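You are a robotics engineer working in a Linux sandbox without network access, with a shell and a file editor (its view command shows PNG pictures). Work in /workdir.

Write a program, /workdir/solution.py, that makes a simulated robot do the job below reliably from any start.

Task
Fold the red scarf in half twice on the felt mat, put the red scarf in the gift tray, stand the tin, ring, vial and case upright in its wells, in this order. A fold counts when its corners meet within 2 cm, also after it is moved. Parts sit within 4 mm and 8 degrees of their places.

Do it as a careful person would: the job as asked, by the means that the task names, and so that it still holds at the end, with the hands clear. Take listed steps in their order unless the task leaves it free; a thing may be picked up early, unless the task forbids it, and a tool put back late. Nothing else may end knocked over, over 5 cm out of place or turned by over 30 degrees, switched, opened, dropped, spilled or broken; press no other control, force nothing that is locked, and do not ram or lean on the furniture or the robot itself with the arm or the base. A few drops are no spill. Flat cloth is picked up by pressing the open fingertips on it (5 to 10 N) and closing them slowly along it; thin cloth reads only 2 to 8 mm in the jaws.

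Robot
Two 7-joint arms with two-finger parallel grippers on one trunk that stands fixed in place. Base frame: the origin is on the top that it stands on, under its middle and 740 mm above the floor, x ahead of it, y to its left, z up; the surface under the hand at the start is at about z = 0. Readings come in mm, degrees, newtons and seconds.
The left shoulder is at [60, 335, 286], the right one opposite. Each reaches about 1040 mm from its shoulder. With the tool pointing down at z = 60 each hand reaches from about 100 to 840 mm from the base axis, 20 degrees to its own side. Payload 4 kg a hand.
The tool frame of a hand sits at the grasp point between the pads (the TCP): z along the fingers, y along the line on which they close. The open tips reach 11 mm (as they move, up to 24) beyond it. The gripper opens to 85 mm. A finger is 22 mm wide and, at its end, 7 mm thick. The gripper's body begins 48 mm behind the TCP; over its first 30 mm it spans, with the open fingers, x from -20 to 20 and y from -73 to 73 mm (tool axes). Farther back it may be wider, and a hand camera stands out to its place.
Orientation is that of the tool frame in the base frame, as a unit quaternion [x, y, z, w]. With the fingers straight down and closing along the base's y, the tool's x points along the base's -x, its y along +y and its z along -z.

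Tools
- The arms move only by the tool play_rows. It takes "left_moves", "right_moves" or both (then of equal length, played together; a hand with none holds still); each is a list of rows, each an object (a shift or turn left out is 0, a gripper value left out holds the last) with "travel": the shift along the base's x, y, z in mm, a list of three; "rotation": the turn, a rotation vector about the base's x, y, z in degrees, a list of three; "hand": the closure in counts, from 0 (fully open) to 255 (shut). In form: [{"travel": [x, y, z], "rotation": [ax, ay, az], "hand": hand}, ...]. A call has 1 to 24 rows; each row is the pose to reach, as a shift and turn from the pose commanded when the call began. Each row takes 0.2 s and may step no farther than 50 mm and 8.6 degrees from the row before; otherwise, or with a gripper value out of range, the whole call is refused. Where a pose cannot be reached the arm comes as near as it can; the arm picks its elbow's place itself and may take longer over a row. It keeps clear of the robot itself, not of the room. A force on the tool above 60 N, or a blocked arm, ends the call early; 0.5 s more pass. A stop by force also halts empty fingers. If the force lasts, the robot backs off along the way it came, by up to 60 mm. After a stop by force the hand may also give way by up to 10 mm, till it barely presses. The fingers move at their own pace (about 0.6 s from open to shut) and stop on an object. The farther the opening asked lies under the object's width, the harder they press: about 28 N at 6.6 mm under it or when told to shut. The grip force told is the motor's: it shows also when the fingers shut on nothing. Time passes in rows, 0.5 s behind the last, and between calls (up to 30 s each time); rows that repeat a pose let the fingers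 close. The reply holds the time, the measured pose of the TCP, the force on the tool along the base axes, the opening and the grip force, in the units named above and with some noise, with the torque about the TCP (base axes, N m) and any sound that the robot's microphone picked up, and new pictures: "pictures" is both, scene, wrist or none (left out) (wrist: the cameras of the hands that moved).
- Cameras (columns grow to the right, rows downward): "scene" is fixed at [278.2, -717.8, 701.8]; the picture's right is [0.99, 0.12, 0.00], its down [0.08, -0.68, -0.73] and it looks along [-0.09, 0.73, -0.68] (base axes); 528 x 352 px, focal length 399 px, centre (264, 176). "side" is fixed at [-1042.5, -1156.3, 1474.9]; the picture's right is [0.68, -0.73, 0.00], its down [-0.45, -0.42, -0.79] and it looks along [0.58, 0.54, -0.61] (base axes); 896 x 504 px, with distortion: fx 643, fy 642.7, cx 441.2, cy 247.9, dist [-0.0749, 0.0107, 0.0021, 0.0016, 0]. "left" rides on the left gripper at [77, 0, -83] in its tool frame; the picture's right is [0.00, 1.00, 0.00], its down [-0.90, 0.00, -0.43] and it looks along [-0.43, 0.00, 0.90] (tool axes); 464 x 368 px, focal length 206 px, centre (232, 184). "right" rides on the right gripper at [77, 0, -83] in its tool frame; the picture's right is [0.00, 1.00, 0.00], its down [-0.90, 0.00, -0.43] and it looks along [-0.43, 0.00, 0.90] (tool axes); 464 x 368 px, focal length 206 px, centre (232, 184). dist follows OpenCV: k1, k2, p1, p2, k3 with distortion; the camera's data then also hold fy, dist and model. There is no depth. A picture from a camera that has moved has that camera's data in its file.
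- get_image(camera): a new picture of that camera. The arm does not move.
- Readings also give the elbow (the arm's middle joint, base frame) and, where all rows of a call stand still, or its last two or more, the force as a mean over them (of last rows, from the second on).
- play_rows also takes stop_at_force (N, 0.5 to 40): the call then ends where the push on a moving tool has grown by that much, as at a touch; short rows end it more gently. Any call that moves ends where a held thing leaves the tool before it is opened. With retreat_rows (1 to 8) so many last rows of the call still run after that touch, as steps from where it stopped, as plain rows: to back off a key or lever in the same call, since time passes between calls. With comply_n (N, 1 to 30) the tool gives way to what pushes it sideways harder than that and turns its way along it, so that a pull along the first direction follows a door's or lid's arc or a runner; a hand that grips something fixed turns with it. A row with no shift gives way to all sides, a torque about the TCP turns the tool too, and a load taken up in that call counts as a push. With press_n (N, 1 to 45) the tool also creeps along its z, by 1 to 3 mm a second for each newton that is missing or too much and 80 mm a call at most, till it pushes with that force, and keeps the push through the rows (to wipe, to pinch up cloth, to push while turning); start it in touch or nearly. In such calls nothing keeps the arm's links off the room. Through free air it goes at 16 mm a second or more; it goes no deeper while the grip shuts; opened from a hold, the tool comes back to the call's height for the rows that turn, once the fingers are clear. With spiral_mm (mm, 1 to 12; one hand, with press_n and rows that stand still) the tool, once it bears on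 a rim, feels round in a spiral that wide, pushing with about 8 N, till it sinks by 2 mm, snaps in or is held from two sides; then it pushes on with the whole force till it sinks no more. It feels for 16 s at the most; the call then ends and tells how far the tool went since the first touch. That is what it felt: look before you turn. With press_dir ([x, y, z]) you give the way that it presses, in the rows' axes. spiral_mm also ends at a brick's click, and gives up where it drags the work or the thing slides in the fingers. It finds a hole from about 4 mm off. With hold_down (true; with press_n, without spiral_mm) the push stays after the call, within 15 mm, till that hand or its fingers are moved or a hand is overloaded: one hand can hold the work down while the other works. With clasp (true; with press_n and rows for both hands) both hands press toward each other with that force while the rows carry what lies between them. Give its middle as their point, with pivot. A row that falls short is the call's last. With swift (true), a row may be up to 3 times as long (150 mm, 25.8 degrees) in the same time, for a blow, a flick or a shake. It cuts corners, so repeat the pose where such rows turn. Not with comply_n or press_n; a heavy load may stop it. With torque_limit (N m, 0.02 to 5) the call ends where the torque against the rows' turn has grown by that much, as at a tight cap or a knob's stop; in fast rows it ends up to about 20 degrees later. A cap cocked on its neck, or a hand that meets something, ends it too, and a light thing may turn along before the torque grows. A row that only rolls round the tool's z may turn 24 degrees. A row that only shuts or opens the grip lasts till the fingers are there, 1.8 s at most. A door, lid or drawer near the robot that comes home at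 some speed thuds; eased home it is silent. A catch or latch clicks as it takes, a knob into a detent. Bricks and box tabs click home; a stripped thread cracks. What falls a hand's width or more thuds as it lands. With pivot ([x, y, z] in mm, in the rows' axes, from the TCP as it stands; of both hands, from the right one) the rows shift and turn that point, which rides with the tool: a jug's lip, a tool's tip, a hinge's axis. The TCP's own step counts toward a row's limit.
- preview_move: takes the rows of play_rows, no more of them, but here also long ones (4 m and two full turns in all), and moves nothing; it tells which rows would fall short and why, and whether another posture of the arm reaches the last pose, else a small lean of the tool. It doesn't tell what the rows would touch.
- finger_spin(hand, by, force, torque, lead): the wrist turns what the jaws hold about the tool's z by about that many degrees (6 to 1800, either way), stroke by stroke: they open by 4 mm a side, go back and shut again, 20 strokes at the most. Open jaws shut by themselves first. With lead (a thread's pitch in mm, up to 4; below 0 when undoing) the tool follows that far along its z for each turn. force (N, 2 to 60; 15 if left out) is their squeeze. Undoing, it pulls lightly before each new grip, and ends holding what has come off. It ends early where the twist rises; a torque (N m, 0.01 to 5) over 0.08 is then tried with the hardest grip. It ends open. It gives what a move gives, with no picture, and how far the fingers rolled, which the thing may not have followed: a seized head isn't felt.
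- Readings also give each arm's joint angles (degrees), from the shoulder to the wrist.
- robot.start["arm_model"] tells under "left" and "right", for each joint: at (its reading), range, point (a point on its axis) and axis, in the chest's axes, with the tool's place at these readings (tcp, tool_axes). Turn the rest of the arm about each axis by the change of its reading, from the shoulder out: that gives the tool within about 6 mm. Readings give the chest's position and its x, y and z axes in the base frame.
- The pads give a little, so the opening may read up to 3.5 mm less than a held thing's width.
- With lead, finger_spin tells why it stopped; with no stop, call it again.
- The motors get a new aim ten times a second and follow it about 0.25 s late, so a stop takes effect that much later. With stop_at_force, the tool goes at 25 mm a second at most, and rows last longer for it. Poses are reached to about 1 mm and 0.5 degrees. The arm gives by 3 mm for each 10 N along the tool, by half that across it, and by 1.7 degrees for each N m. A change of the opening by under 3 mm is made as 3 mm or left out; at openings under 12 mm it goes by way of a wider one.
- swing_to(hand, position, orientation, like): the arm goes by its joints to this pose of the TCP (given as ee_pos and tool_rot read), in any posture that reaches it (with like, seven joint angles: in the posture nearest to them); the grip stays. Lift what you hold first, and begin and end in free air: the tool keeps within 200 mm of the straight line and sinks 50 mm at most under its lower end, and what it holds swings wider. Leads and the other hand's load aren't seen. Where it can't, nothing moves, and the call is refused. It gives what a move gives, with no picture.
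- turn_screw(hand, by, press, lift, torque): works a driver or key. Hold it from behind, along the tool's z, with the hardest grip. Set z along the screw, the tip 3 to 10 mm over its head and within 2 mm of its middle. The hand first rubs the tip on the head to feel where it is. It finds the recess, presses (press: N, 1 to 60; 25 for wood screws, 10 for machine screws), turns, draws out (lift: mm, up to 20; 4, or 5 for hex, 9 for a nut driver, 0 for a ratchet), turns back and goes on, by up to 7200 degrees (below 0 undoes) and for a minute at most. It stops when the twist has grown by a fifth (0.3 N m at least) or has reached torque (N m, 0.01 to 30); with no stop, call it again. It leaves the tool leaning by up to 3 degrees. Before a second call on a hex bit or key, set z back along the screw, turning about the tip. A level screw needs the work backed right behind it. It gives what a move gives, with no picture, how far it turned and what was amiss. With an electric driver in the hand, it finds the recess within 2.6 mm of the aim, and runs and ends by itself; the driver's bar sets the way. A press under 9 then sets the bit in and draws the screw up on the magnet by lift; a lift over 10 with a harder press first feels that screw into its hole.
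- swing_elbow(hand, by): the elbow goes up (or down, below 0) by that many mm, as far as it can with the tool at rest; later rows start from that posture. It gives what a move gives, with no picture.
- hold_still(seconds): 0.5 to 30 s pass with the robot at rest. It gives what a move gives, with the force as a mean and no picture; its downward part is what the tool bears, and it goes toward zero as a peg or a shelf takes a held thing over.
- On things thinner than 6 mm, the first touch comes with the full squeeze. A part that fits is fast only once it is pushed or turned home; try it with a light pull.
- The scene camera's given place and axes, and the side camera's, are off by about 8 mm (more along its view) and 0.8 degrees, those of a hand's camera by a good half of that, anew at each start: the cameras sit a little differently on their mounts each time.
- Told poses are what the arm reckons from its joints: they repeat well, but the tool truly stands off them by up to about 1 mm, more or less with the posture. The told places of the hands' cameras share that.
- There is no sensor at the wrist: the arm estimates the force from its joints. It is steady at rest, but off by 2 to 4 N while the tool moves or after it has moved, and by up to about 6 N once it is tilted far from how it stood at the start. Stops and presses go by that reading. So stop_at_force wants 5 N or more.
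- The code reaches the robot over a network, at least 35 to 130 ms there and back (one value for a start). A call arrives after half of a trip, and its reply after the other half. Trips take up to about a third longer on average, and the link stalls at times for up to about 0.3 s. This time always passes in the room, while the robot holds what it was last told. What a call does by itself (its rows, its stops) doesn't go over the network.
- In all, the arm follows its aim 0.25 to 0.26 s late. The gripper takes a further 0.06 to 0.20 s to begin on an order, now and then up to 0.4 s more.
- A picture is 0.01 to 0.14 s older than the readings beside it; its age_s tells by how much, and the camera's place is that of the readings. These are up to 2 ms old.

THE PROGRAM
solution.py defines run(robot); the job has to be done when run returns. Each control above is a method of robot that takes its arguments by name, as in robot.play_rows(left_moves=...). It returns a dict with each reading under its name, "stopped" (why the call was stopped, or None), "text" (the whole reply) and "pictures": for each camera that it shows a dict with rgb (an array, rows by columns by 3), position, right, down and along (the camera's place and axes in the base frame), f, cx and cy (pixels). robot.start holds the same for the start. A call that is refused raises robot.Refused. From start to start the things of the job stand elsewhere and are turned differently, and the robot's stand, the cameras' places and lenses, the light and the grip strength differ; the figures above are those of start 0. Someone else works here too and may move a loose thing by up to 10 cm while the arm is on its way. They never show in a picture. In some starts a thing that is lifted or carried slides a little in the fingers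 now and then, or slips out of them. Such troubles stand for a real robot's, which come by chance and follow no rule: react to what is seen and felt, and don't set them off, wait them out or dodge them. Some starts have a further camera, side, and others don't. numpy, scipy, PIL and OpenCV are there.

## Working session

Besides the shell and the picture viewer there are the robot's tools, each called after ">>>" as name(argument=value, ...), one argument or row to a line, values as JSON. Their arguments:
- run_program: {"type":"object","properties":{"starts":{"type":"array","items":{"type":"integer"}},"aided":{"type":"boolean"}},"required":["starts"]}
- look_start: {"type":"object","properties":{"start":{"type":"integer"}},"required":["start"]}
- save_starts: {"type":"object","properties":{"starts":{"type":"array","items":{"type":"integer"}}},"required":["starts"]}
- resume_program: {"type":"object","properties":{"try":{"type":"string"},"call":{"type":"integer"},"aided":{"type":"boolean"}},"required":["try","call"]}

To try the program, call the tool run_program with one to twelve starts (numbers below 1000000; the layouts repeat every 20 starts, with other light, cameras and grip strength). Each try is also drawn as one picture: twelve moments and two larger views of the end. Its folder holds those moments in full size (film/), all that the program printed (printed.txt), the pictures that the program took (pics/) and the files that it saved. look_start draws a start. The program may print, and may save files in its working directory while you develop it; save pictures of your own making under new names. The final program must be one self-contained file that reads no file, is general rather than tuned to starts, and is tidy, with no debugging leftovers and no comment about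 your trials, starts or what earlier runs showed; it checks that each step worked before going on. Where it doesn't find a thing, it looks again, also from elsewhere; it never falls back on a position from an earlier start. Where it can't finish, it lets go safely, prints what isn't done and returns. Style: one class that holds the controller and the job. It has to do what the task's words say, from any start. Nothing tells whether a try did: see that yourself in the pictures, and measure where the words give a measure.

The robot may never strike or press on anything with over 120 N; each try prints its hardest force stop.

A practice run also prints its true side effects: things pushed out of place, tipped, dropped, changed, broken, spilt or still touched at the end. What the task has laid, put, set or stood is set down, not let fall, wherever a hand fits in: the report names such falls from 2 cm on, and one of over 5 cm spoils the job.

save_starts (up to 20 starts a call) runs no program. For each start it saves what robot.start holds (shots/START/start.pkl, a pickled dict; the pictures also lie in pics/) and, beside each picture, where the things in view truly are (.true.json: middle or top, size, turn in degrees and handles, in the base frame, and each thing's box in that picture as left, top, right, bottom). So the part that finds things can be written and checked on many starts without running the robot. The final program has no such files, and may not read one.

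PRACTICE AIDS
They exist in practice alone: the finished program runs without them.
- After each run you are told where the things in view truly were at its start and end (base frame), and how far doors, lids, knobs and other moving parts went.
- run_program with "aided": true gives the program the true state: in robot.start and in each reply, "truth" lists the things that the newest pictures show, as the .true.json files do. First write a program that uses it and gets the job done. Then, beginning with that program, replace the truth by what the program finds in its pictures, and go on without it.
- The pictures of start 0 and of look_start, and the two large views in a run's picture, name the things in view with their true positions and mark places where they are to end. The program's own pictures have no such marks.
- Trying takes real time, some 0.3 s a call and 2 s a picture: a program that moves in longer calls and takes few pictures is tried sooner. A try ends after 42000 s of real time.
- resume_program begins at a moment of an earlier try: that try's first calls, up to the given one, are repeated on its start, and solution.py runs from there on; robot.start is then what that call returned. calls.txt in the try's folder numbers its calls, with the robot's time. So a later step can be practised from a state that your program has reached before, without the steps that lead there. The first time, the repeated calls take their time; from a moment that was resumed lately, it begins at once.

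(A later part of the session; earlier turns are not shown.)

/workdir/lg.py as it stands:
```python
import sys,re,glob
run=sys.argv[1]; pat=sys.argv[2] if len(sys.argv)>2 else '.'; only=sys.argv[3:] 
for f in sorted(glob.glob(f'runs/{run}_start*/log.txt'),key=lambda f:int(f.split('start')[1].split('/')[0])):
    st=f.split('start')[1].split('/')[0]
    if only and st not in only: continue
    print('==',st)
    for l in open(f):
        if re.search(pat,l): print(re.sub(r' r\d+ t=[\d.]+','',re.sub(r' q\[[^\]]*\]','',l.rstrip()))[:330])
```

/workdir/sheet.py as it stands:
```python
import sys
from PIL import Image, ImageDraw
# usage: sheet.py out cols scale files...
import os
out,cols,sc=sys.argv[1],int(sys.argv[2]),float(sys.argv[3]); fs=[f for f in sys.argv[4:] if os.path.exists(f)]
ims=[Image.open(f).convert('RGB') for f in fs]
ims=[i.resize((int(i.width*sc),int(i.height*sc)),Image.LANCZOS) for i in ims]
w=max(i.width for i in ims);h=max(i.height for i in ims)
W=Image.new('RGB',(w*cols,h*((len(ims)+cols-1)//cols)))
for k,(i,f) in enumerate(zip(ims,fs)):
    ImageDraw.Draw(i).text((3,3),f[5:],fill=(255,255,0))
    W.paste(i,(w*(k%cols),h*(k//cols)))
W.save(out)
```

>>> run_program(
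  starts=[740,760,780,800,820,840,860,880,900,920,940,960],
  aided=true,
)

```text
start 740: the program ran to its end; ended at 89 s after 41 calls; force stops 0; side effects: none; picture: runs/029_start740/film.png
truly, at the start (base frame, mm): red scarf middle [400.0, 353.0, 3.0], its own corners [[220.0, 533.0, 3.0], [220.0, 173.0, 3.0], [580.0, 173.0, 3.0], [580.0, 533.0, 3.0]], 100% lying open; felt mat top [460.0, 373.0, 3.0], turned 90.0 degrees; gift tray top [292.0, -37.0, 4.0], turned 90.0 degrees; hair pin tin middle [81.0, -224.0, 13.0], turned -163.0 degrees; wooden scarf ring middle [187.0, -309.0, 13.0], turned 4.0 degrees; glitter vial middle [101.0, -143.0, 21.0], turned -26.0 degrees; brooch case middle [392.0, -306.0, 15.0], turned -133.0 degrees; small wicker basket middle [504.0, -78.0, 20.0], turned -91.0 degrees; gift tray middle [292.0, -77.0, 15.0], turned -90.0 degrees; bare hair stick middle [232.0, -446.0, 22.0], turned -90.0 degrees; bare hair stick middle [232.0, -484.0, 22.0], turned -90.0 degrees
truly, at the end (base frame, mm): red scarf middle [388.0, 355.0, 8.0], its own corners [[220.0, 514.0, 12.0], [245.0, 195.0, 21.0], [561.0, 187.0, 11.0], [536.0, 529.0, 3.0]], 84% lying open; felt mat top [460.0, 373.0, 3.0], turned 90.0 degrees; gift tray top [292.0, -37.0, 4.0], turned 90.0 degrees; hair pin tin middle [81.0, -224.0, 13.0], turned -163.0 degrees; wooden scarf ring middle [187.0, -309.0, 13.0], turned 4.0 degrees; glitter vial middle [101.0, -143.0, 21.0], turned -26.0 degrees; brooch case middle [392.0, -306.0, 15.0], turned -133.0 degrees; gift tray middle [292.0, -77.0, 15.0], turned -90.0 degrees; folded teal t-shirt middle [345.0, 768.0, 31.0], turned -89.0 degrees; small wicker basket middle [504.0, -78.0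, 20.0], turned -91.0 degrees; folded teal t-shirt middle [355.0, 772.0, 10.0], turned -91.0 degrees

start 760: the program ran to its end; ended at 101 s after 40 calls; force stops 0; side effects: none; picture: runs/029_start760/film.png
truly, at the start (base frame, mm): red scarf middle [400.0, 353.0, 3.0], its own corners [[220.0, 533.0, 3.0], [220.0, 173.0, 3.0], [580.0, 173.0, 3.0], [580.0, 533.0, 3.0]], 100% lying open; felt mat top [460.0, 373.0, 3.0], turned 90.0 degrees; gift tray top [292.0, -37.0, 4.0], turned 90.0 degrees; hair pin tin middle [81.0, -224.0, 13.0], turned -163.0 degrees; wooden scarf ring middle [187.0, -309.0, 13.0], turned 4.0 degrees; glitter vial middle [101.0, -143.0, 21.0], turned -26.0 degrees; brooch case middle [392.0, -306.0, 15.0], turned -133.0 degrees; small wicker basket middle [504.0, -78.0, 20.0], turned -91.0 degrees; gift tray middle [292.0, -77.0, 15.0], turned -90.0 degrees
truly, at the end (base frame, mm): red scarf middle [400.0, 355.0, 10.0], its own corners [[229.0, 481.0, 58.0], [268.0, 185.0, 3.0], [594.0, 215.0, 5.0], [518.0, 540.0, 12.0]], 82% lying open; felt mat top [460.0, 373.0, 3.0], turned 90.0 degrees; gift tray top [292.0, -37.0, 4.0], turned 90.0 degrees; hair pin tin middle [81.0, -224.0, 13.0], turned -163.0 degrees; wooden scarf ring middle [187.0, -309.0, 13.0], turned 4.0 degrees; glitter vial middle [101.0, -143.0, 21.0], turned -26.0 degrees; brooch case middle [392.0, -306.0, 15.0], turned -133.0 degrees; gift tray middle [292.0, -77.0, 15.0], turned -90.0 degrees; small wicker basket middle [504.0, -78.0, 20.0], turned -91.0 degrees; folded teal t-shirt middle [345.0, 768.0, 31.0], turned -89.0 degrees; folded teal t-shirt middle [355.0, 772.0, 10.0], turned -91.0 degrees

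start 780: the program ran to its end; ended at 89 s after 41 calls; force stops 0; side effects: none; picture: runs/029_start780/film.png
truly, at the start (base frame, mm): red scarf middle [400.0, 353.0, 3.0], its own corners [[220.0, 533.0, 3.0], [220.0, 173.0, 3.0], [580.0, 173.0, 3.0], [580.0, 533.0, 3.0]], 100% lying open; felt mat top [460.0, 373.0, 3.0], turned 90.0 degrees; gift tray top [292.0, -38.0, 4.0], turned 90.0 degrees; hair pin tin middle [81.0, -224.0, 13.0], turned -163.0 degrees; wooden scarf ring middle [187.0, -309.0, 13.0], turned 4.0 degrees; glitter vial middle [101.0, -143.0, 21.0], turned -26.0 degrees; brooch case middle [392.0, -306.0, 15.0], turned -133.0 degrees; small wicker basket middle [504.0, -79.0, 20.0], turned -91.0 degrees; gift tray middle [292.0, -78.0, 15.0], turned -90.0 degrees
truly, at the end (base frame, mm): red scarf middle [401.0, 359.0, 7.0], its own corners [[214.0, 507.0, 18.0], [250.0, 193.0, 3.0], [583.0, 198.0, 5.0], [535.0, 531.0, 7.0]], 88% lying open; felt mat top [460.0, 373.0, 3.0], turned 90.0 degrees; gift tray top [292.0, -38.0, 4.0], turned 90.0 degrees; hair pin tin middle [81.0, -224.0, 13.0], turned -163.0 degrees; wooden scarf ring middle [187.0, -309.0, 13.0], turned 4.0 degrees; glitter vial middle [101.0, -143.0, 21.0], turned -26.0 degrees; brooch case middle [392.0, -306.0, 15.0], turned -133.0 degrees; gift tray middle [292.0, -78.0, 15.0], turned -90.0 degrees; folded teal t-shirt middle [345.0, 768.0, 31.0], turned -89.0 degrees; small wicker basket middle [504.0, -79.0, 20.0], turned -91.0 degrees; folded teal t-shirt middle [355.0, 772.0, 10.0], turned -91.0 degrees

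start 800: the program ran to its end; ended at 96 s after 41 calls; force stops 2, the hardest at 60 N; side effects: none; picture: runs/029_start800/film.png
truly, at the start (base frame, mm): red scarf middle [400.0, 353.0, 3.0], its own corners [[220.0, 533.0, 3.0], [220.0, 173.0, 3.0], [580.0, 173.0, 3.0], [580.0, 533.0, 3.0]], 100% lying open; felt mat top [460.0, 373.0, 3.0], turned 90.0 degrees; gift tray top [292.0, -38.0, 4.0], turned 90.0 degrees; hair pin tin middle [81.0, -224.0, 13.0], turned -163.0 degrees; wooden scarf ring middle [187.0, -309.0, 13.0], turned 4.0 degrees; glitter vial middle [101.0, -143.0, 21.0], turned -26.0 degrees; brooch case middle [392.0, -306.0, 15.0], turned -133.0 degrees; small wicker basket middle [504.0, -79.0, 20.0], turned -91.0 degrees; gift tray middle [292.0, -78.0, 15.0], turned -90.0 degrees; bare hair stick middle [232.0, -447.0, 22.0], turned -90.0 degrees
truly, at the end (base frame, mm): red scarf middle [391.0, 355.0, 7.0], its own corners [[218.0, 512.0, 7.0], [230.0, 198.0, 5.0], [555.0, 179.0, 8.0], [542.0, 514.0, 3.0]], 86% lying open; felt mat top [460.0, 373.0, 3.0], turned 90.0 degrees; gift tray top [292.0, -38.0, 4.0], turned 90.0 degrees; hair pin tin middle [81.0, -224.0, 13.0], turned -163.0 degrees; wooden scarf ring middle [187.0, -309.0, 13.0], turned 4.0 degrees; glitter vial middle [101.0, -143.0, 21.0], turned -26.0 degrees; brooch case middle [392.0, -306.0, 15.0], turned -133.0 degrees; gift tray middle [292.0, -78.0, 15.0], turned -90.0 degrees; folded teal t-shirt middle [345.0, 768.0, 31.0], turned -89.0 degrees; folded teal t-shirt middle [355.0, 772.0, 10.0], turned -91.0 degrees; small wicker basket middle [504.0, -79.0, 20.0], turned -91.0 degrees

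start 820: the program ran to its end; ended at 118 s after 40 calls; force stops 0; side effects: none; picture: runs/029_start820/film.png
truly, at the start (base frame, mm): red scarf middle [400.0, 353.0, 3.0], its own corners [[220.0, 533.0, 3.0], [220.0, 173.0, 3.0], [580.0, 173.0, 3.0], [580.0, 533.0, 3.0]], 100% lying open; felt mat top [460.0, 373.0, 3.0], turned 90.0 degrees; gift tray top [292.0, -38.0, 4.0], turned 90.0 degrees; hair pin tin middle [81.0, -224.0, 13.0], turned -163.0 degrees; wooden scarf ring middle [187.0, -309.0, 13.0], turned 4.0 degrees; glitter vial middle [101.0, -143.0, 21.0], turned -26.0 degrees; brooch case middle [392.0, -306.0, 15.0], turned -133.0 degrees; small wicker basket middle [504.0, -79.0, 20.0], turned -91.0 degrees; gift tray middle [292.0, -78.0, 15.0], turned -90.0 degrees; bare hair stick middle [232.0, -447.0, 22.0], turned -90.0 degrees; bare hair stick middle [232.0, -485.0, 22.0], turned -90.0 degrees; stick rest middle [210.0, -485.0, 11.0], turned -90.0 degrees; bare hair stick middle [232.0, -523.0, 22.0], turned -90.0 degrees; hair stick pattern card middle [619.0, -645.0, 133.0], turned -90.0 degrees
truly, at the end (base frame, mm): red scarf middle [401.0, 347.0, 8.0], its own corners [[231.0, 507.0, 8.0], [248.0, 191.0, 3.0], [556.0, 185.0, 15.0], [563.0, 500.0, 3.0]], 81% lying open; felt mat top [460.0, 373.0, 3.0], turned 90.0 degrees; gift tray top [292.0, -38.0, 4.0], turned 90.0 degrees; hair pin tin middle [81.0, -224.0, 13.0], turned -163.0 degrees; wooden scarf ring middle [187.0, -309.0, 13.0], turned 4.0 degrees; glitter vial middle [101.0, -143.0, 21.0], turned -26.0 degrees; brooch case middle [392.0, -306.0, 15.0], turned -133.0 degrees; gift tray middle [292.0, -78.0, 15.0], turned -90.0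 degrees; folded teal t-shirt middle [345.0, 768.0, 31.0], turned -89.0 degrees; small wicker basket middle [504.0, -79.0, 20.0], turned -91.0 degrees; folded teal t-shirt middle [355.0, 772.0, 10.0], turned -91.0 degrees

start 840: the program ran to its end; ended at 98 s after 41 calls; force stops 0; side effects: none; picture: runs/029_start840/film.png
truly, at the start (base frame, mm): red scarf middle [400.0, 353.0, 3.0], its own corners [[220.0, 533.0, 3.0], [220.0, 173.0, 3.0], [580.0, 173.0, 3.0], [580.0, 533.0, 3.0]], 100% lying open; felt mat top [460.0, 373.0, 3.0], turned 90.0 degrees; gift tray top [292.0, -38.0, 4.0], turned 90.0 degrees; hair pin tin middle [81.0, -224.0, 13.0], turned -163.0 degrees; wooden scarf ring middle [187.0, -309.0, 13.0], turned 4.0 degrees; glitter vial middle [101.0, -143.0, 21.0], turned -26.0 degrees; brooch case middle [392.0, -306.0, 15.0], turned -133.0 degrees; small wicker basket middle [504.0, -79.0, 20.0], turned -91.0 degrees; gift tray middle [292.0, -78.0, 15.0], turned -90.0 degrees
truly, at the end (base frame, mm): red scarf middle [385.0, 353.0, 7.0], its own corners [[205.0, 509.0, 10.0], [244.0, 190.0, 3.0], [560.0, 200.0, 3.0], [523.0, 527.0, 10.0]], 84% lying open; felt mat top [460.0, 373.0, 3.0], turned 90.0 degrees; gift tray top [292.0, -38.0, 4.0], turned 90.0 degrees; hair pin tin middle [81.0, -224.0, 13.0], turned -163.0 degrees; wooden scarf ring middle [187.0, -309.0, 13.0], turned 4.0 degrees; glitter vial middle [101.0, -143.0, 21.0], turned -26.0 degrees; brooch case middle [392.0, -306.0, 15.0], turned -133.0 degrees; gift tray middle [292.0, -78.0, 15.0], turned -90.0 degrees; folded teal t-shirt middle [345.0, 768.0, 31.0], turned -89.0 degrees; small wicker basket middle [504.0, -79.0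, 20.0], turned -91.0 degrees; folded teal t-shirt middle [355.0, 772.0, 10.0], turned -91.0 degrees

start 860: the program ran to its end; ended at 103 s after 40 calls; force stops 1, the hardest at 60 N; side effects: none; picture: runs/029_start860/film.png
truly, at the start (base frame, mm): red scarf middle [400.0, 353.0, 3.0], its own corners [[220.0, 533.0, 3.0], [220.0, 173.0, 3.0], [580.0, 173.0, 3.0], [580.0, 533.0, 3.0]], 100% lying open; felt mat top [460.0, 373.0, 3.0], turned 90.0 degrees; gift tray top [292.0, -38.0, 4.0], turned 90.0 degrees; hair pin tin middle [81.0, -224.0, 13.0], turned -163.0 degrees; wooden scarf ring middle [187.0, -309.0, 13.0], turned 4.0 degrees; glitter vial middle [101.0, -143.0, 21.0], turned -26.0 degrees; brooch case middle [392.0, -306.0, 15.0], turned -133.0 degrees; small wicker basket middle [504.0, -79.0, 20.0], turned -91.0 degrees; gift tray middle [292.0, -78.0, 15.0], turned -90.0 degrees; bare hair stick middle [232.0, -447.0, 22.0], turned -90.0 degrees
truly, at the end (base frame, mm): red scarf middle [395.0, 353.0, 8.0], its own corners [[224.0, 513.0, 16.0], [230.0, 208.0, 3.0], [552.0, 179.0, 11.0], [550.0, 505.0, 3.0]], 85% lying open; felt mat top [460.0, 373.0, 3.0], turned 90.0 degrees; gift tray top [292.0, -38.0, 4.0], turned 90.0 degrees; hair pin tin middle [81.0, -224.0, 13.0], turned -163.0 degrees; wooden scarf ring middle [187.0, -309.0, 13.0], turned 4.0 degrees; glitter vial middle [101.0, -143.0, 21.0], turned -26.0 degrees; brooch case middle [392.0, -306.0, 15.0], turned -133.0 degrees; gift tray middle [292.0, -78.0, 15.0], turned -90.0 degrees; folded teal t-shirt middle [345.0, 768.0, 31.0], turned -89.0 degrees; small wicker basket middle [504.0, -79.0, 20.0], turned -91.0 degrees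; folded teal t-shirt middle [355.0, 772.0, 10.0], turned -91.0 degrees

start 880: the program ran to its end; ended at 99 s after 40 calls; force stops 0; side effects: none; picture: runs/029_start880/film.png
truly, at the start (base frame, mm): red scarf middle [400.0, 353.0, 3.0], its own corners [[220.0, 533.0, 3.0], [220.0, 173.0, 3.0], [580.0, 173.0, 3.0], [580.0, 533.0, 3.0]], 100% lying open; felt mat top [460.0, 373.0, 3.0], turned 90.0 degrees; gift tray top [292.0, -37.0, 4.0], turned 90.0 degrees; hair pin tin middle [81.0, -224.0, 13.0], turned -163.0 degrees; wooden scarf ring middle [187.0, -309.0, 13.0], turned 4.0 degrees; glitter vial middle [101.0, -143.0, 21.0], turned -26.0 degrees; brooch case middle [392.0, -306.0, 15.0], turned -133.0 degrees; small wicker basket middle [504.0, -78.0, 20.0], turned -91.0 degrees; gift tray middle [292.0, -77.0, 15.0], turned -90.0 degrees; bare hair stick middle [232.0, -446.0, 22.0], turned -90.0 degrees
truly, at the end (base frame, mm): red scarf middle [396.0, 350.0, 8.0], its own corners [[224.0, 501.0, 15.0], [257.0, 179.0, 4.0], [568.0, 185.0, 13.0], [539.0, 524.0, 6.0]], 84% lying open; felt mat top [460.0, 373.0, 3.0], turned 90.0 degrees; gift tray top [292.0, -37.0, 4.0], turned 90.0 degrees; hair pin tin middle [81.0, -224.0, 13.0], turned -163.0 degrees; wooden scarf ring middle [187.0, -309.0, 13.0], turned 4.0 degrees; glitter vial middle [101.0, -143.0, 21.0], turned -26.0 degrees; brooch case middle [392.0, -306.0, 15.0], turned -133.0 degrees; gift tray middle [292.0, -77.0, 15.0], turned -90.0 degrees; small wicker basket middle [504.0, -78.0, 20.0], turned -91.0 degrees; folded teal t-shirt middle [345.0, 768.0, 31.0], turned -89.0 degrees; folded teal t-shirt middle [355.0, 772.0, 10.0],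 turned -91.0 degrees

start 900: the program ran to its end; ended at 93 s after 45 calls; force stops 0; side effects: none; picture: runs/029_start900/film.png
truly, at the start (base frame, mm): red scarf middle [400.0, 353.0, 3.0], its own corners [[220.0, 533.0, 3.0], [220.0, 173.0, 3.0], [580.0, 173.0, 3.0], [580.0, 533.0, 3.0]], 100% lying open; felt mat top [460.0, 373.0, 3.0], turned 90.0 degrees; gift tray top [292.0, -37.0, 4.0], turned 90.0 degrees; hair pin tin middle [81.0, -224.0, 13.0], turned -163.0 degrees; wooden scarf ring middle [187.0, -309.0, 13.0], turned 4.0 degrees; glitter vial middle [101.0, -143.0, 21.0], turned -26.0 degrees; brooch case middle [392.0, -306.0, 15.0], turned -133.0 degrees; small wicker basket middle [504.0, -78.0, 20.0], turned -91.0 degrees; gift tray middle [292.0, -77.0, 15.0], turned -90.0 degrees; bare hair stick middle [232.0, -446.0, 22.0], turned -90.0 degrees
truly, at the end (base frame, mm): red scarf middle [404.0, 349.0, 4.0], its own corners [[227.0, 522.0, 3.0], [240.0, 174.0, 9.0], [579.0, 176.0, 3.0], [575.0, 519.0, 6.0]], 98% lying open; felt mat top [460.0, 373.0, 3.0], turned 90.0 degrees; gift tray top [292.0, -37.0, 4.0], turned 90.0 degrees; hair pin tin middle [81.0, -224.0, 13.0], turned -163.0 degrees; wooden scarf ring middle [187.0, -309.0, 13.0], turned 4.0 degrees; glitter vial middle [101.0, -143.0, 21.0], turned -26.0 degrees; brooch case middle [392.0, -306.0, 15.0], turned -133.0 degrees; gift tray middle [292.0, -77.0, 15.0], turned -90.0 degrees; folded teal t-shirt middle [345.0, 768.0, 31.0], turned -89.0 degrees; small wicker basket middle [504.0, -78.0, 20.0], turned -91.0 degrees; folded teal t-shirt middle [355.0, 772.0, 10.0], turned -91.0 degrees

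start 920: the program ran to its end; ended at 90 s after 40 calls; force stops 0; side effects: none; picture: runs/029_start920/film.png
truly, at the start (base frame, mm): red scarf middle [400.0, 353.0, 3.0], its own corners [[220.0, 533.0, 3.0], [220.0, 173.0, 3.0], [580.0, 173.0, 3.0], [580.0, 533.0, 3.0]], 100% lying open; felt mat top [460.0, 373.0, 3.0], turned 90.0 degrees; gift tray top [292.0, -38.0, 4.0], turned 90.0 degrees; hair pin tin middle [81.0, -224.0, 13.0], turned -163.0 degrees; wooden scarf ring middle [187.0, -309.0, 13.0], turned 4.0 degrees; glitter vial middle [101.0, -143.0, 21.0], turned -26.0 degrees; brooch case middle [392.0, -306.0, 15.0], turned -133.0 degrees; small wicker basket middle [504.0, -79.0, 20.0], turned -91.0 degrees; gift tray middle [292.0, -78.0, 15.0], turned -90.0 degrees
truly, at the end (base frame, mm): red scarf middle [405.0, 373.0, 8.0], its own corners [[221.0, 502.0, 3.0], [273.0, 215.0, 23.0], [579.0, 225.0, 3.0], [512.0, 546.0, 15.0]], 79% lying open; felt mat top [460.0, 373.0, 3.0], turned 90.0 degrees; gift tray top [292.0, -38.0, 4.0], turned 90.0 degrees; hair pin tin middle [81.0, -224.0, 13.0], turned -163.0 degrees; wooden scarf ring middle [187.0, -309.0, 13.0], turned 4.0 degrees; glitter vial middle [101.0, -143.0, 21.0], turned -26.0 degrees; brooch case middle [392.0, -306.0, 15.0], turned -133.0 degrees; gift tray middle [292.0, -78.0, 15.0], turned -90.0 degrees; folded teal t-shirt middle [345.0, 768.0, 31.0], turned -89.0 degrees; small wicker basket middle [504.0, -79.0, 20.0], turned -91.0 degrees; folded teal t-shirt middle [355.0, 772.0, 10.0], turned -91.0 degrees

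start 940: the program ran to its end; ended at 101 s after 41 calls; force stops 0; side effects: none; picture: runs/029_start940/film.png
truly, at the start (base frame, mm): red scarf middle [400.0, 353.0, 3.0], its own corners [[220.0, 533.0, 3.0], [220.0, 173.0, 3.0], [580.0, 173.0, 3.0], [580.0, 533.0, 3.0]], 100% lying open; felt mat top [460.0, 373.0, 3.0], turned 90.0 degrees; gift tray top [292.0, -38.0, 4.0], turned 90.0 degrees; hair pin tin middle [81.0, -224.0, 13.0], turned -163.0 degrees; wooden scarf ring middle [187.0, -309.0, 13.0], turned 4.0 degrees; glitter vial middle [101.0, -143.0, 21.0], turned -26.0 degrees; brooch case middle [392.0, -306.0, 15.0], turned -133.0 degrees; small wicker basket middle [504.0, -79.0, 20.0], turned -91.0 degrees; gift tray middle [292.0, -78.0, 15.0], turned -90.0 degrees; bare hair stick middle [232.0, -447.0, 22.0], turned -90.0 degrees; hair stick pattern card middle [619.0, -645.0, 133.0], turned -90.0 degrees; bare hair stick middle [232.0, -485.0, 22.0], turned -90.0 degrees
truly, at the end (base frame, mm): red scarf middle [405.0, 358.0, 9.0], its own corners [[231.0, 517.0, 3.0], [259.0, 205.0, 4.0], [573.0, 194.0, 18.0], [539.0, 501.0, 15.0]], 77% lying open; felt mat top [460.0, 373.0, 3.0], turned 90.0 degrees; gift tray top [292.0, -38.0, 4.0], turned 90.0 degrees; hair pin tin middle [81.0, -224.0, 13.0], turned -163.0 degrees; wooden scarf ring middle [187.0, -309.0, 13.0], turned 4.0 degrees; glitter vial middle [101.0, -143.0, 21.0], turned -26.0 degrees; brooch case middle [392.0, -306.0, 15.0], turned -133.0 degrees; gift tray middle [292.0, -78.0, 15.0], turned -90.0 degrees; folded teal t-shirt middle [345.0, 768.0, 31.0], turned -89.0 degrees; small wicker basket middle [504.0, -79.0, 20.0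], turned -91.0 degrees; folded teal t-shirt middle [355.0, 772.0, 10.0], turned -91.0 degrees

start 960: the program ran to its end; ended at 98 s after 40 calls; force stops 0; side effects: none; picture: runs/029_start960/film.png
truly, at the start (base frame, mm): red scarf middle [400.0, 353.0, 3.0], its own corners [[220.0, 533.0, 3.0], [220.0, 173.0, 3.0], [580.0, 173.0, 3.0], [580.0, 533.0, 3.0]], 100% lying open; felt mat top [460.0, 373.0, 3.0], turned 90.0 degrees; gift tray top [292.0, -37.0, 4.0], turned 90.0 degrees; hair pin tin middle [81.0, -224.0, 13.0], turned -163.0 degrees; wooden scarf ring middle [187.0, -309.0, 13.0], turned 4.0 degrees; glitter vial middle [101.0, -143.0, 21.0], turned -26.0 degrees; brooch case middle [392.0, -306.0, 15.0], turned -133.0 degrees; small wicker basket middle [504.0, -78.0, 20.0], turned -91.0 degrees; gift tray middle [292.0, -77.0, 15.0], turned -90.0 degrees; bare hair stick middle [232.0, -446.0, 22.0], turned -90.0 degrees
truly, at the end (base frame, mm): red scarf middle [398.0, 363.0, 7.0], its own corners [[234.0, 524.0, 13.0], [243.0, 206.0, 3.0], [556.0, 202.0, 3.0], [545.0, 529.0, 3.0]], 82% lying open; felt mat top [460.0, 373.0, 3.0], turned 90.0 degrees; gift tray top [292.0, -37.0, 4.0], turned 90.0 degrees; hair pin tin middle [81.0, -224.0, 13.0], turned -163.0 degrees; wooden scarf ring middle [187.0, -309.0, 13.0], turned 4.0 degrees; glitter vial middle [101.0, -143.0, 21.0], turned -26.0 degrees; brooch case middle [392.0, -306.0, 15.0], turned -133.0 degrees; gift tray middle [292.0, -77.0, 15.0], turned -90.0 degrees; folded teal t-shirt middle [345.0, 768.0, 31.0], turned -89.0 degrees; small wicker basket middle [504.0, -78.0, 20.0], turned -91.0 degrees; folded teal t-shirt middle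 [355.0, 772.0, 10.0], turned -91.0 degrees
```

```bash
cd /workdir; python3 lg.py 029 '^R'
```

```text
== 740
R {}
R C0 HELD [-17,3] z 11 w 1.7 [(86, 10), (14, 19, np.float64(3.3))]
R C3 miss [-12,1] z 3 w 0.0 [(86, 9), (13, 14, np.float64(3.2))]
R C2 HELD [-14,-1] z 16 w 1.7 [(86, 11), (27, 18, np.float64(3.6)), (12, 2, np.float64(3.3))]
R C1 HELD [-17,0] z 6 w 1.7 [(86, 11), (13, 3, np.float64(3.5))]
== 760
R {'ff': 0}
R C0 miss [-14,-1] z 18 w 1.6 [(86, 10), (15, 34, np.float64(3.6))]
R C3 miss [-9,-1] z 3 w 0.0 [(86, 11), (14, 10, np.float64(3.5))]
R C2 miss [-19,0] z 4 w 0.0 [(86, 10), (12, 10, np.float64(3.5))]
R C1 miss [-11,-2] z 3 w 0.0 [(86, 11), (11, 10, np.float64(3.6))]
== 780
R {'ff': 0, 'w': 72}
R C0 HELD [-14,0] z 10 w 1.5 [(70, 14), (12, 11, np.float64(3.5))]
R C3 miss [-9,-4] z 3 w 0.0 [(73, 10), (12, 10, np.float64(3.6))]
R C2 HELD [-19,1] z 5 w 1.5 [(65, 14), (13, 10, np.float64(3.4))]
R C1 HELD [-10,1] z 3 w 1.5 [(73, 11), (12, 11, np.float64(3.6))]
== 800
R {'ff': 0, 'w': 72, 'F': 20}
R C0 HELD [-16,1] z 3 w 0.8 [(72, 21), (9, 17, np.float64(3.3))]
R C3 miss [-13,-1] z 3 w 1.6 [(71, 22), (11, 20, np.float64(3.4))]
R C2 HELD [-18,1] z 10 w 1.6 [(71, 22), (9, 20, np.float64(3.5))]
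R C1 miss [-15,-1] z 3 w 1.6 [(72, 19), (9, 20, np.float64(4.0))]
== 820
R {'ff': 0, 'w': 72, 'stride': 6}
R C0 miss [-16,-1] z 3 w 0.0 [(73, 11), (9, 10, np.float64(3.4))]
R C3 HELD [-9,-2] z 3 w 1.5 [(73, 11), (8, 10, np.float64(3.2))]
R C2 HELD [-11,1] z 14 w 1.5 [(70, 11), (11, 10, np.float64(3.5))]
R C1 miss [-14,-1] z 3 w 1.1 [(73, 11), (10, 8, np.float64(3.1))]
== 840
R {'ff': 1, 'w': 72, 'stride': 6}
R C0 HELD [-19,1] z 11 w 2.0 [(74, 11), (12, 12, np.float64(3.5))]
R C3 miss [-9,-4] z 3 w 0.0 [(68, 12), (18, 2, np.float64(3.5)), (11, 11, np.float64(3.3))]
R C2 miss [-12,0] z 3 w 0.7 [(68, 13), (11, 9, np.float64(3.2))]
R C1 HELD [-12,1] z 3 w 1.7 [(67, 13), (12, 2, np.float64(3.4))]
== 860
R {'ff': 0.5, 'w': 72, 'F': 30, 'stride': 8}
R C0 HELD [-12,-1] z 16 w 1.2 [(72, 32), (13, 31, np.float64(3.6))]
R C3 miss [-13,1] z 3 w 1.2 [(76, 28), (13, 30, np.float64(3.7))]
R C2 miss [-18,2] z 11 w 2.0 [(77, 29), (14, 32, np.float64(3.8))]
R C1 miss [-16,-3] z 3 w 0.0 [(84, 24), (13, 30, np.float64(3.4))]
== 880
R {'ff': 0, 'w': 72, 'stride': 70}
R C0 HELD [-8,-1] z 18 w 1.7 [(70, 14), (10, 11, np.float64(3.6))]
R C3 HELD [-12,-1] z 3 w 2.0 [(70, 12), (12, 2, np.float64(3.9))]
R C2 HELD [-19,-2] z 11 w 2.0 [(73, 10), (11, 10, np.float64(4.0))]
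R C1 miss [-16,-4] z 3 w 0.7 [(73, 11), (12, 13, np.float64(3.6))]
== 900
R {'ff': 0, 'w': 72, 'tilt': 20}
R C0 HELD [-21,-2] z 3 w 1.6 [(74, 8), (51, 3, np.float64(7.7)), (12, 11, np.float64(6.7))]
R C3 miss [-19,-1] z 3 w 0.0 [(73, 11), (53, 1, np.float64(7.3)), (12, 10, np.float64(6.3))]
R C2 miss [-21,2] z 3 w 0.0 [(73, 11), (52, 0, np.float64(7.7)), (8, 12, np.float64(6.3))]
R C1 miss [-19,-3] z 3 w 0.0 [(70, 14), (42, 2, np.float64(7.8)), (12, 12, np.float64(7.1))]
== 920
R {'ff': 0, 'w': 72, 'tilt': -20}
R C0 miss [-24,0] z 3 w 0.0 [(74, 9), (13, 12, np.float64(7.3))]
R C3 miss [-11,-12] z 3 w 0.0 [(71, 12), (11, 10, np.float64(7.1))]
R C2 HELD [-12,1] z 4 w 1.6 [(74, 10), (12, 9, np.float64(7.5))]
R C1 HELD [3,4] z 24 w 1.6 [(73, 9), (13, 12, np.float64(8.6))]
== 940
R {'ff': 0, 'bite': 26}
R C0 miss [-29,-3] z 3 w 0.0 [(86, 11), (13, 11, np.float64(3.7))]
R C3 HELD [-17,-1] z 15 w 2.1 [(86, 10), (12, 11, np.float64(3.4))]
R C2 HELD [-30,1] z 12 w 1.7 [(86, 10), (12, 12, np.float64(3.5))]
R C1 miss [-17,-2] z 3 w 0.0 [(86, 10), (12, 10, np.float64(3.2))]
== 960
R {'ff': 0, 'w': 72, 'F': 5}
R C0 HELD [-13,0] z 9 w 1.5 [(73, 6), (12, 6, np.float64(3.3))]
R C3 miss [-14,-1] z 3 w 0.8 [(73, 7), (11, 6, np.float64(3.6))]
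R C2 miss [-11,-1] z 3 w 0.0 [(68, 7), (11, 7, np.float64(3.6))]
R C1 miss [-11,-1] z 3 w 0.0 [(73, 6), (11, 3, np.float64(3.7))]
```

```bash
cd /workdir
python3 lg.py 021 '^R' | cut -c1-200 | head -50; python3 lg.py 023 '^R' | cut -c1-200 | head -40; ls runs/027_start9 | head -50
```

```text
== 0
R lay1 [1,6] [-3,6] top 24 op 0.48 W 2.0 2.0
R flip2 [[18,-8],[-14,-8],[-17,-12],[13,26]] z [8,4,3,23] max 52 top 56 op 0.24 W 2.0 22.0
R flipped [[-130,-133],[-161,-133],[-164,-137],[-143,-103]] 45.0
R lift2 [[4,-38],[0,11],[15,52],[-20,-26]] z [94,35,14,73] max 121 top 236 op 0.09 W 2.0 2.0
R lay2 [[29,-43],[-14,14],[-35,56],[21,-28]] z [3,13,8,10] max 118 top 41 op 0.26 W 2.0 2.0
R fold2 [[30,-42],[-15,14],[-36,56],[20,-28]] z [3,12,8,8] max 118 top 38 op 0.27 W 26.0 26.0
== 20
R lay1 [0,10] [-8,9] top 21 op 0.48 W 1.6 1.6
R flip2 [[4,44],[-17,-68],[4,-47],[9,71]] z [4,15,8,4] max 142 top 50 op 0.17 W 1.6 21.6
R flipped [[-85,-132],[-107,-244],[-86,-223],[-82,-107]] 48.0
== 40
R lay1 [2,9] [-5,9] top 14 op 0.45 W 1.6 1.6
R flip2 [[4,-7],[-3,4],[2,-4],[-2,8]] z [4,4,3,5] max 16 top 27 op 0.22 W 1.6 21.6
R flipped [[-143,-188],[-150,-178],[-145,-186],[-150,-173]] 27.0
R lift2 [[-4,-94],[1,92],[15,83],[-12,-82]] z [66,3,3,66] max 196 top 220 op 0.12 W 2.0 1.6
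R lay2 [[29,-138],[-23,120],[-32,142],[27,-124]] z [3,12,14,4] max 287 top 54 op 0.3 W 2.0 1.6
R fold2 [[28,-139],[-22,121],[-32,145],[26,-127]] z [3,8,10,4] max 291 top 50 op 0.3 W 26.0 26.4
== 60
R lay1 [-6,8] [-3,2] top 25 op 0.48 W 2.1 1.6
R flip2 [[13,-10],[-18,-1],[-18,-3],[24,13]] z [4,3,3,10] max 45 top 45 op 0.23 W 2.1 21.6
R flipped [[-130,-164],[-159,-149],[-159,-152],[-134,-128]] 40.0
R lift2 [[6,-34],[0,9],[7,8],[-13,16]] z [93,64,63,86] max 54 top 246 op 0.07 W 2.1 2.1
R lay2 [[17,-38],[-12,9],[-13,9],[9,20]] z [3,5,3,4] max 59 top 49 op 0.2 W 2.1 2.1
R fold2 [[16,-39],[-12,8],[-14,8],[10,23]] z [3,4,3,4] max 62 top 36 op 0.22 W 26.0 26.0
== 80
R lay1 [-12,3] [-8,3] top 25 op 0.47 W 1.5 2.0
R flip2 [[-1,4],[-5,0],[0,-2],[5,-1]] z [5,3,3,5] max 10 top 38 op 0.23 W 1.5 22.0
R flipped [[-155,-175],[-157,-176],[-153,-178],[-152,-176]] 33.0
R lift2 [[-8,-10],[6,4],[7,6],[-6,-1]] z [74,62,65,77] max 24 top 234 op 0.06 W 2.0 2.0
R lay2 [[4,-11],[-4,2],[-2,5],[2,4]] z [8,4,3,9] max 18 top 37 op 0.21 W 2.0 2.0
R fold2 [[3,-11],[-4,1],[-2,5],[2,4]] z [8,4,3,9] max 17 top 34 op 0.22 W 26.0 26.0
== 100
R lay1 [3,8] [-8,8] top 26 op 0.48 W 1.9 1.6
R flip2 [[10,-16],[-4,6],[2,2],[-8,8]] z [3,3,3,3] max 29 top 30 op 0.25 W 1.9 21.8
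R flipped [[-144,-203],[-156,-181],[-151,-186],[-160,-180]] 30.0
R lift2 [[-5,-18],[6,6],[12,8],[-13,4]] z [80,65,64,71] max 35 top 224 op 0.06 W 1.9 1.9
R lay2 [[11,-19],[-3,5],[-2,5],[-5,9]] z [3,4,3,4] max 32 top 40 op 0.22 W 1.9 1.9
R fold2 [[10,-19],[-3,5],[-3,5],[-5,8]] z [3,4,3,4] max 31 top 39 op 0.23 W 25.9 25.9
== 0
R lay1 [-9,7] [-7,6] top 25 op 0.47 W 2.0 1.6
R flip [[4,0],[-4,4],[-2,-6],[2,4]] z [4,3,4,4] max 11 top 24 op 0.26 W 26.0 25.6
R pushed [[4,1],[0,0],[-6,-4],[3,3]] z [3,3,3,3] max 11 top 24 op 0.25 W 30.0 25.6
R funnel [[5,0],[-2,2],[-6,-4],[3,2]] z [4,3,4,4] max 12 top 24 op 0.26 W 30.0 25.6
R fun [[5,0],[-2,2],[-6,-4],[3,2]] z [4,3,4,4] max 12 top 24 op 0.26 W 30.0 25.6
R lift3 [[16,-14],[-9,12],[-9,1],[2,0]] z [92,63,67,78] max 46 top 239 op 0.07 W 2.4 25.6
R tray [[12,-14],[-8,6],[-8,2],[4,6]] z [18,4,5,4] max 31 top 52 op 0.17 W 20.4 25.6
== 20
R lay1 [-5,6] [-4,5] top 26 op 0.46 W 1.6 1.6
R flip [[3,-2],[2,5],[3,-1],[-7,-3]] z [4,3,4,4] max 12 top 28 op 0.25 W 25.6 25.6
R pushed [[2,-2],[2,4],[4,0],[-8,-4]] z [4,3,3,3] max 14 top 29 op 0.24 W 30.0 25.6
R funnel [[4,-2],[1,6],[2,0],[-7,-4]] z [14,3,6,10] max 15 top 28 op 0.24 W 29.6 25.6
R fun [[4,-2],[1,6],[2,0],[-7,-4]] z [14,3,6,10] max 15 top 28 op 0.24 W 29.6 25.6
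R lift3 [[12,-3],[-8,16],[0,2],[-2,-15]] z [77,76,74,79] max 32 top 291 op 0.08 W 2.0 25.6
R tray [[28,-27],[-15,35],[-9,-6],[-3,-3]] z [12,17,32,29] max 76 top 65 op 0.17 W 18.8 25.6
== 40
R lay1 [-8,4] [-11,3] top 24 op 0.48 W 2.0 1.6
R flip [[3,-2],[-5,4],[1,-2],[1,-1]] z [5,3,4,4] max 10 top 24 op 0.25 W 26.0 25.6
R pushed [[2,1],[-2,0],[0,-1],[0,1]] z [3,3,3,3] max 5 top 25 op 0.24 W 30.0 25.6
R funnel [[4,-1],[-5,3],[-1,0],[1,-1]] z [5,3,4,4] max 10 top 25 op 0.24 W 30.0 25.6
R fun [[4,-1],[-5,3],[-1,0],[1,-1]] z [5,3,4,4] max 10 top 25 op 0.24 W 30.0 25.6
R lift3 [[10,-14],[-13,16],[1,0],[2,0]] z [86,63,72,75] max 44 top 237 op 0.08 W 2.0 25.6
R tray [[14,-14],[-11,12],[-9,-2],[6,2]] z [16,4,4,7] max 38 top 73 op 0.17 W 20.0 25.6
== 60
R lay1 [-8,9] [-4,10] top 26 op 0.47 W 2.1 2.1
R flip [[-10,-12],[12,20],[10,2],[-12,-10]] z [4,3,3,3] max 38 top 25 op 0.25 W 26.0 26.0
R pushed [[-12,-11],[18,17],[6,6],[-12,-11]] z [4,3,3,3] max 41 top 25 op 0.25 W 22.1 26.0
R funnel [[-8,-15],[11,22],[6,5],[-10,-13]] z [3,3,3,3] max 42 top 25 op 0.25 W 22.1 26.0
R fun [[-8,-15],[11,22],[6,5],[-10,-13]] z [3,3,3,3] max 42 top 25 op 0.25 W 22.1 26.0
R lift3 [[-5,-32],[6,39],[6,18],[-7,-26]] z [81,77,72,81] max 72 top 275 op 0.09 W 2.9 26.0
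R tray [[-5,-45],[-1,55],[15,10],[-8,-21]] z [4,4,22,4] max 100 top 67 op 0.21 W 19.2 26.0
== 80
R lay1 [-2,4] [-6,5] top 25 op 0.48 W 2.0 1.5
R flip [[8,2],[-5,2],[-2,-4],[-1,0]] z [4,3,4,4] max 13 top 22 op 0.26 W 26.0 25.6
R pushed [[4,5],[-2,-1],[-2,-2],[0,-1]] z [3,3,4,3] max 9 top 23 op 0.25 W 22.0 25.6
R funnel [[8,1],[-4,2],[-4,-1],[0,-2]] z [3,3,4,4] max 12 top 22 op 0.26 W 22.0 25.6
R fun [[8,1],[-4,2],[-4,-1],[0,-2]] z [3,3,4,4] max 12 top 22 op 0.26 W 22.0 25.6
R lift3 [[14,10],[-11,8],[-1,-8],[-1,-10]] z [72,54,57,58] max 31 top 238 op 0.08 W 2.0 25.6
R tray [[15,-4],[-17,24],[-6,-10],[7,-10]] z [4,4,4,4] max 42 top 40 op 0.23 W 20.0 25.6
calls.txt
film
film.png
log.txt
pics
printed.txt
solution.py
v005_survey_left.pkl
v005_survey_left.png
v006_survey_right.pkl
v006_survey_right.png
v009_study_scarf_left.pkl
v009_study_scarf_left.png
v011_study_scarf_left.pkl
v011_study_scarf_left.png
v013_study_scarf_left.pkl
v013_study_scarf_left.png
v015_study_scarf_left.pkl
v015_study_scarf_left.png
v018_study_scarf_right.pkl
v018_study_scarf_right.png
v020_study_scarf_right.pkl
v020_study_scarf_right.png
v022_study_scarf_right.pkl
v022_study_scarf_right.png
v024_study_scarf_right.pkl
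v024_study_scarf_right.png
v039_fold_again_right.pkl
v039_fold_again_right.png
v047_stow_scarf_right.pkl
v047_stow_scarf_right.png
v054_stow_scarf_right.pkl
v054_stow_scarf_right.png
v062_stow_scarf_right.pkl
v062_stow_scarf_right.png
v064_measure_wells_right.pkl
v064_measure_wells_right.png
v066_measure_wells_right.pkl
v066_measure_wells_right.png
v069_search_right.pkl
v069_search_right.png
v071_approach_right.pkl
v071_approach_right.png
v073_approach_right.pkl
v073_approach_right.png
v078_in_hand_right.pkl
v078_in_hand_right.png
v081_in_hand_right.pkl
v081_in_hand_right.png
v088_stand_right.pkl
```

```bash
cd /workdir && python3 sheet.py pics/a.png 3 1 runs/027_start9/v039*.png runs/027_start9/v047*.png runs/027_start9/v054*.png runs/027_start9/v062*.png runs/028_start740/v0*.png; ls runs/028_start740/
```

```text
calls.txt
film
film.png
log.txt
pics
printed.txt
solution.py
v029_liftlay_right.pkl
v029_liftlay_right.png
v033_liftlay_right.pkl
v033_liftlay_right.png
```

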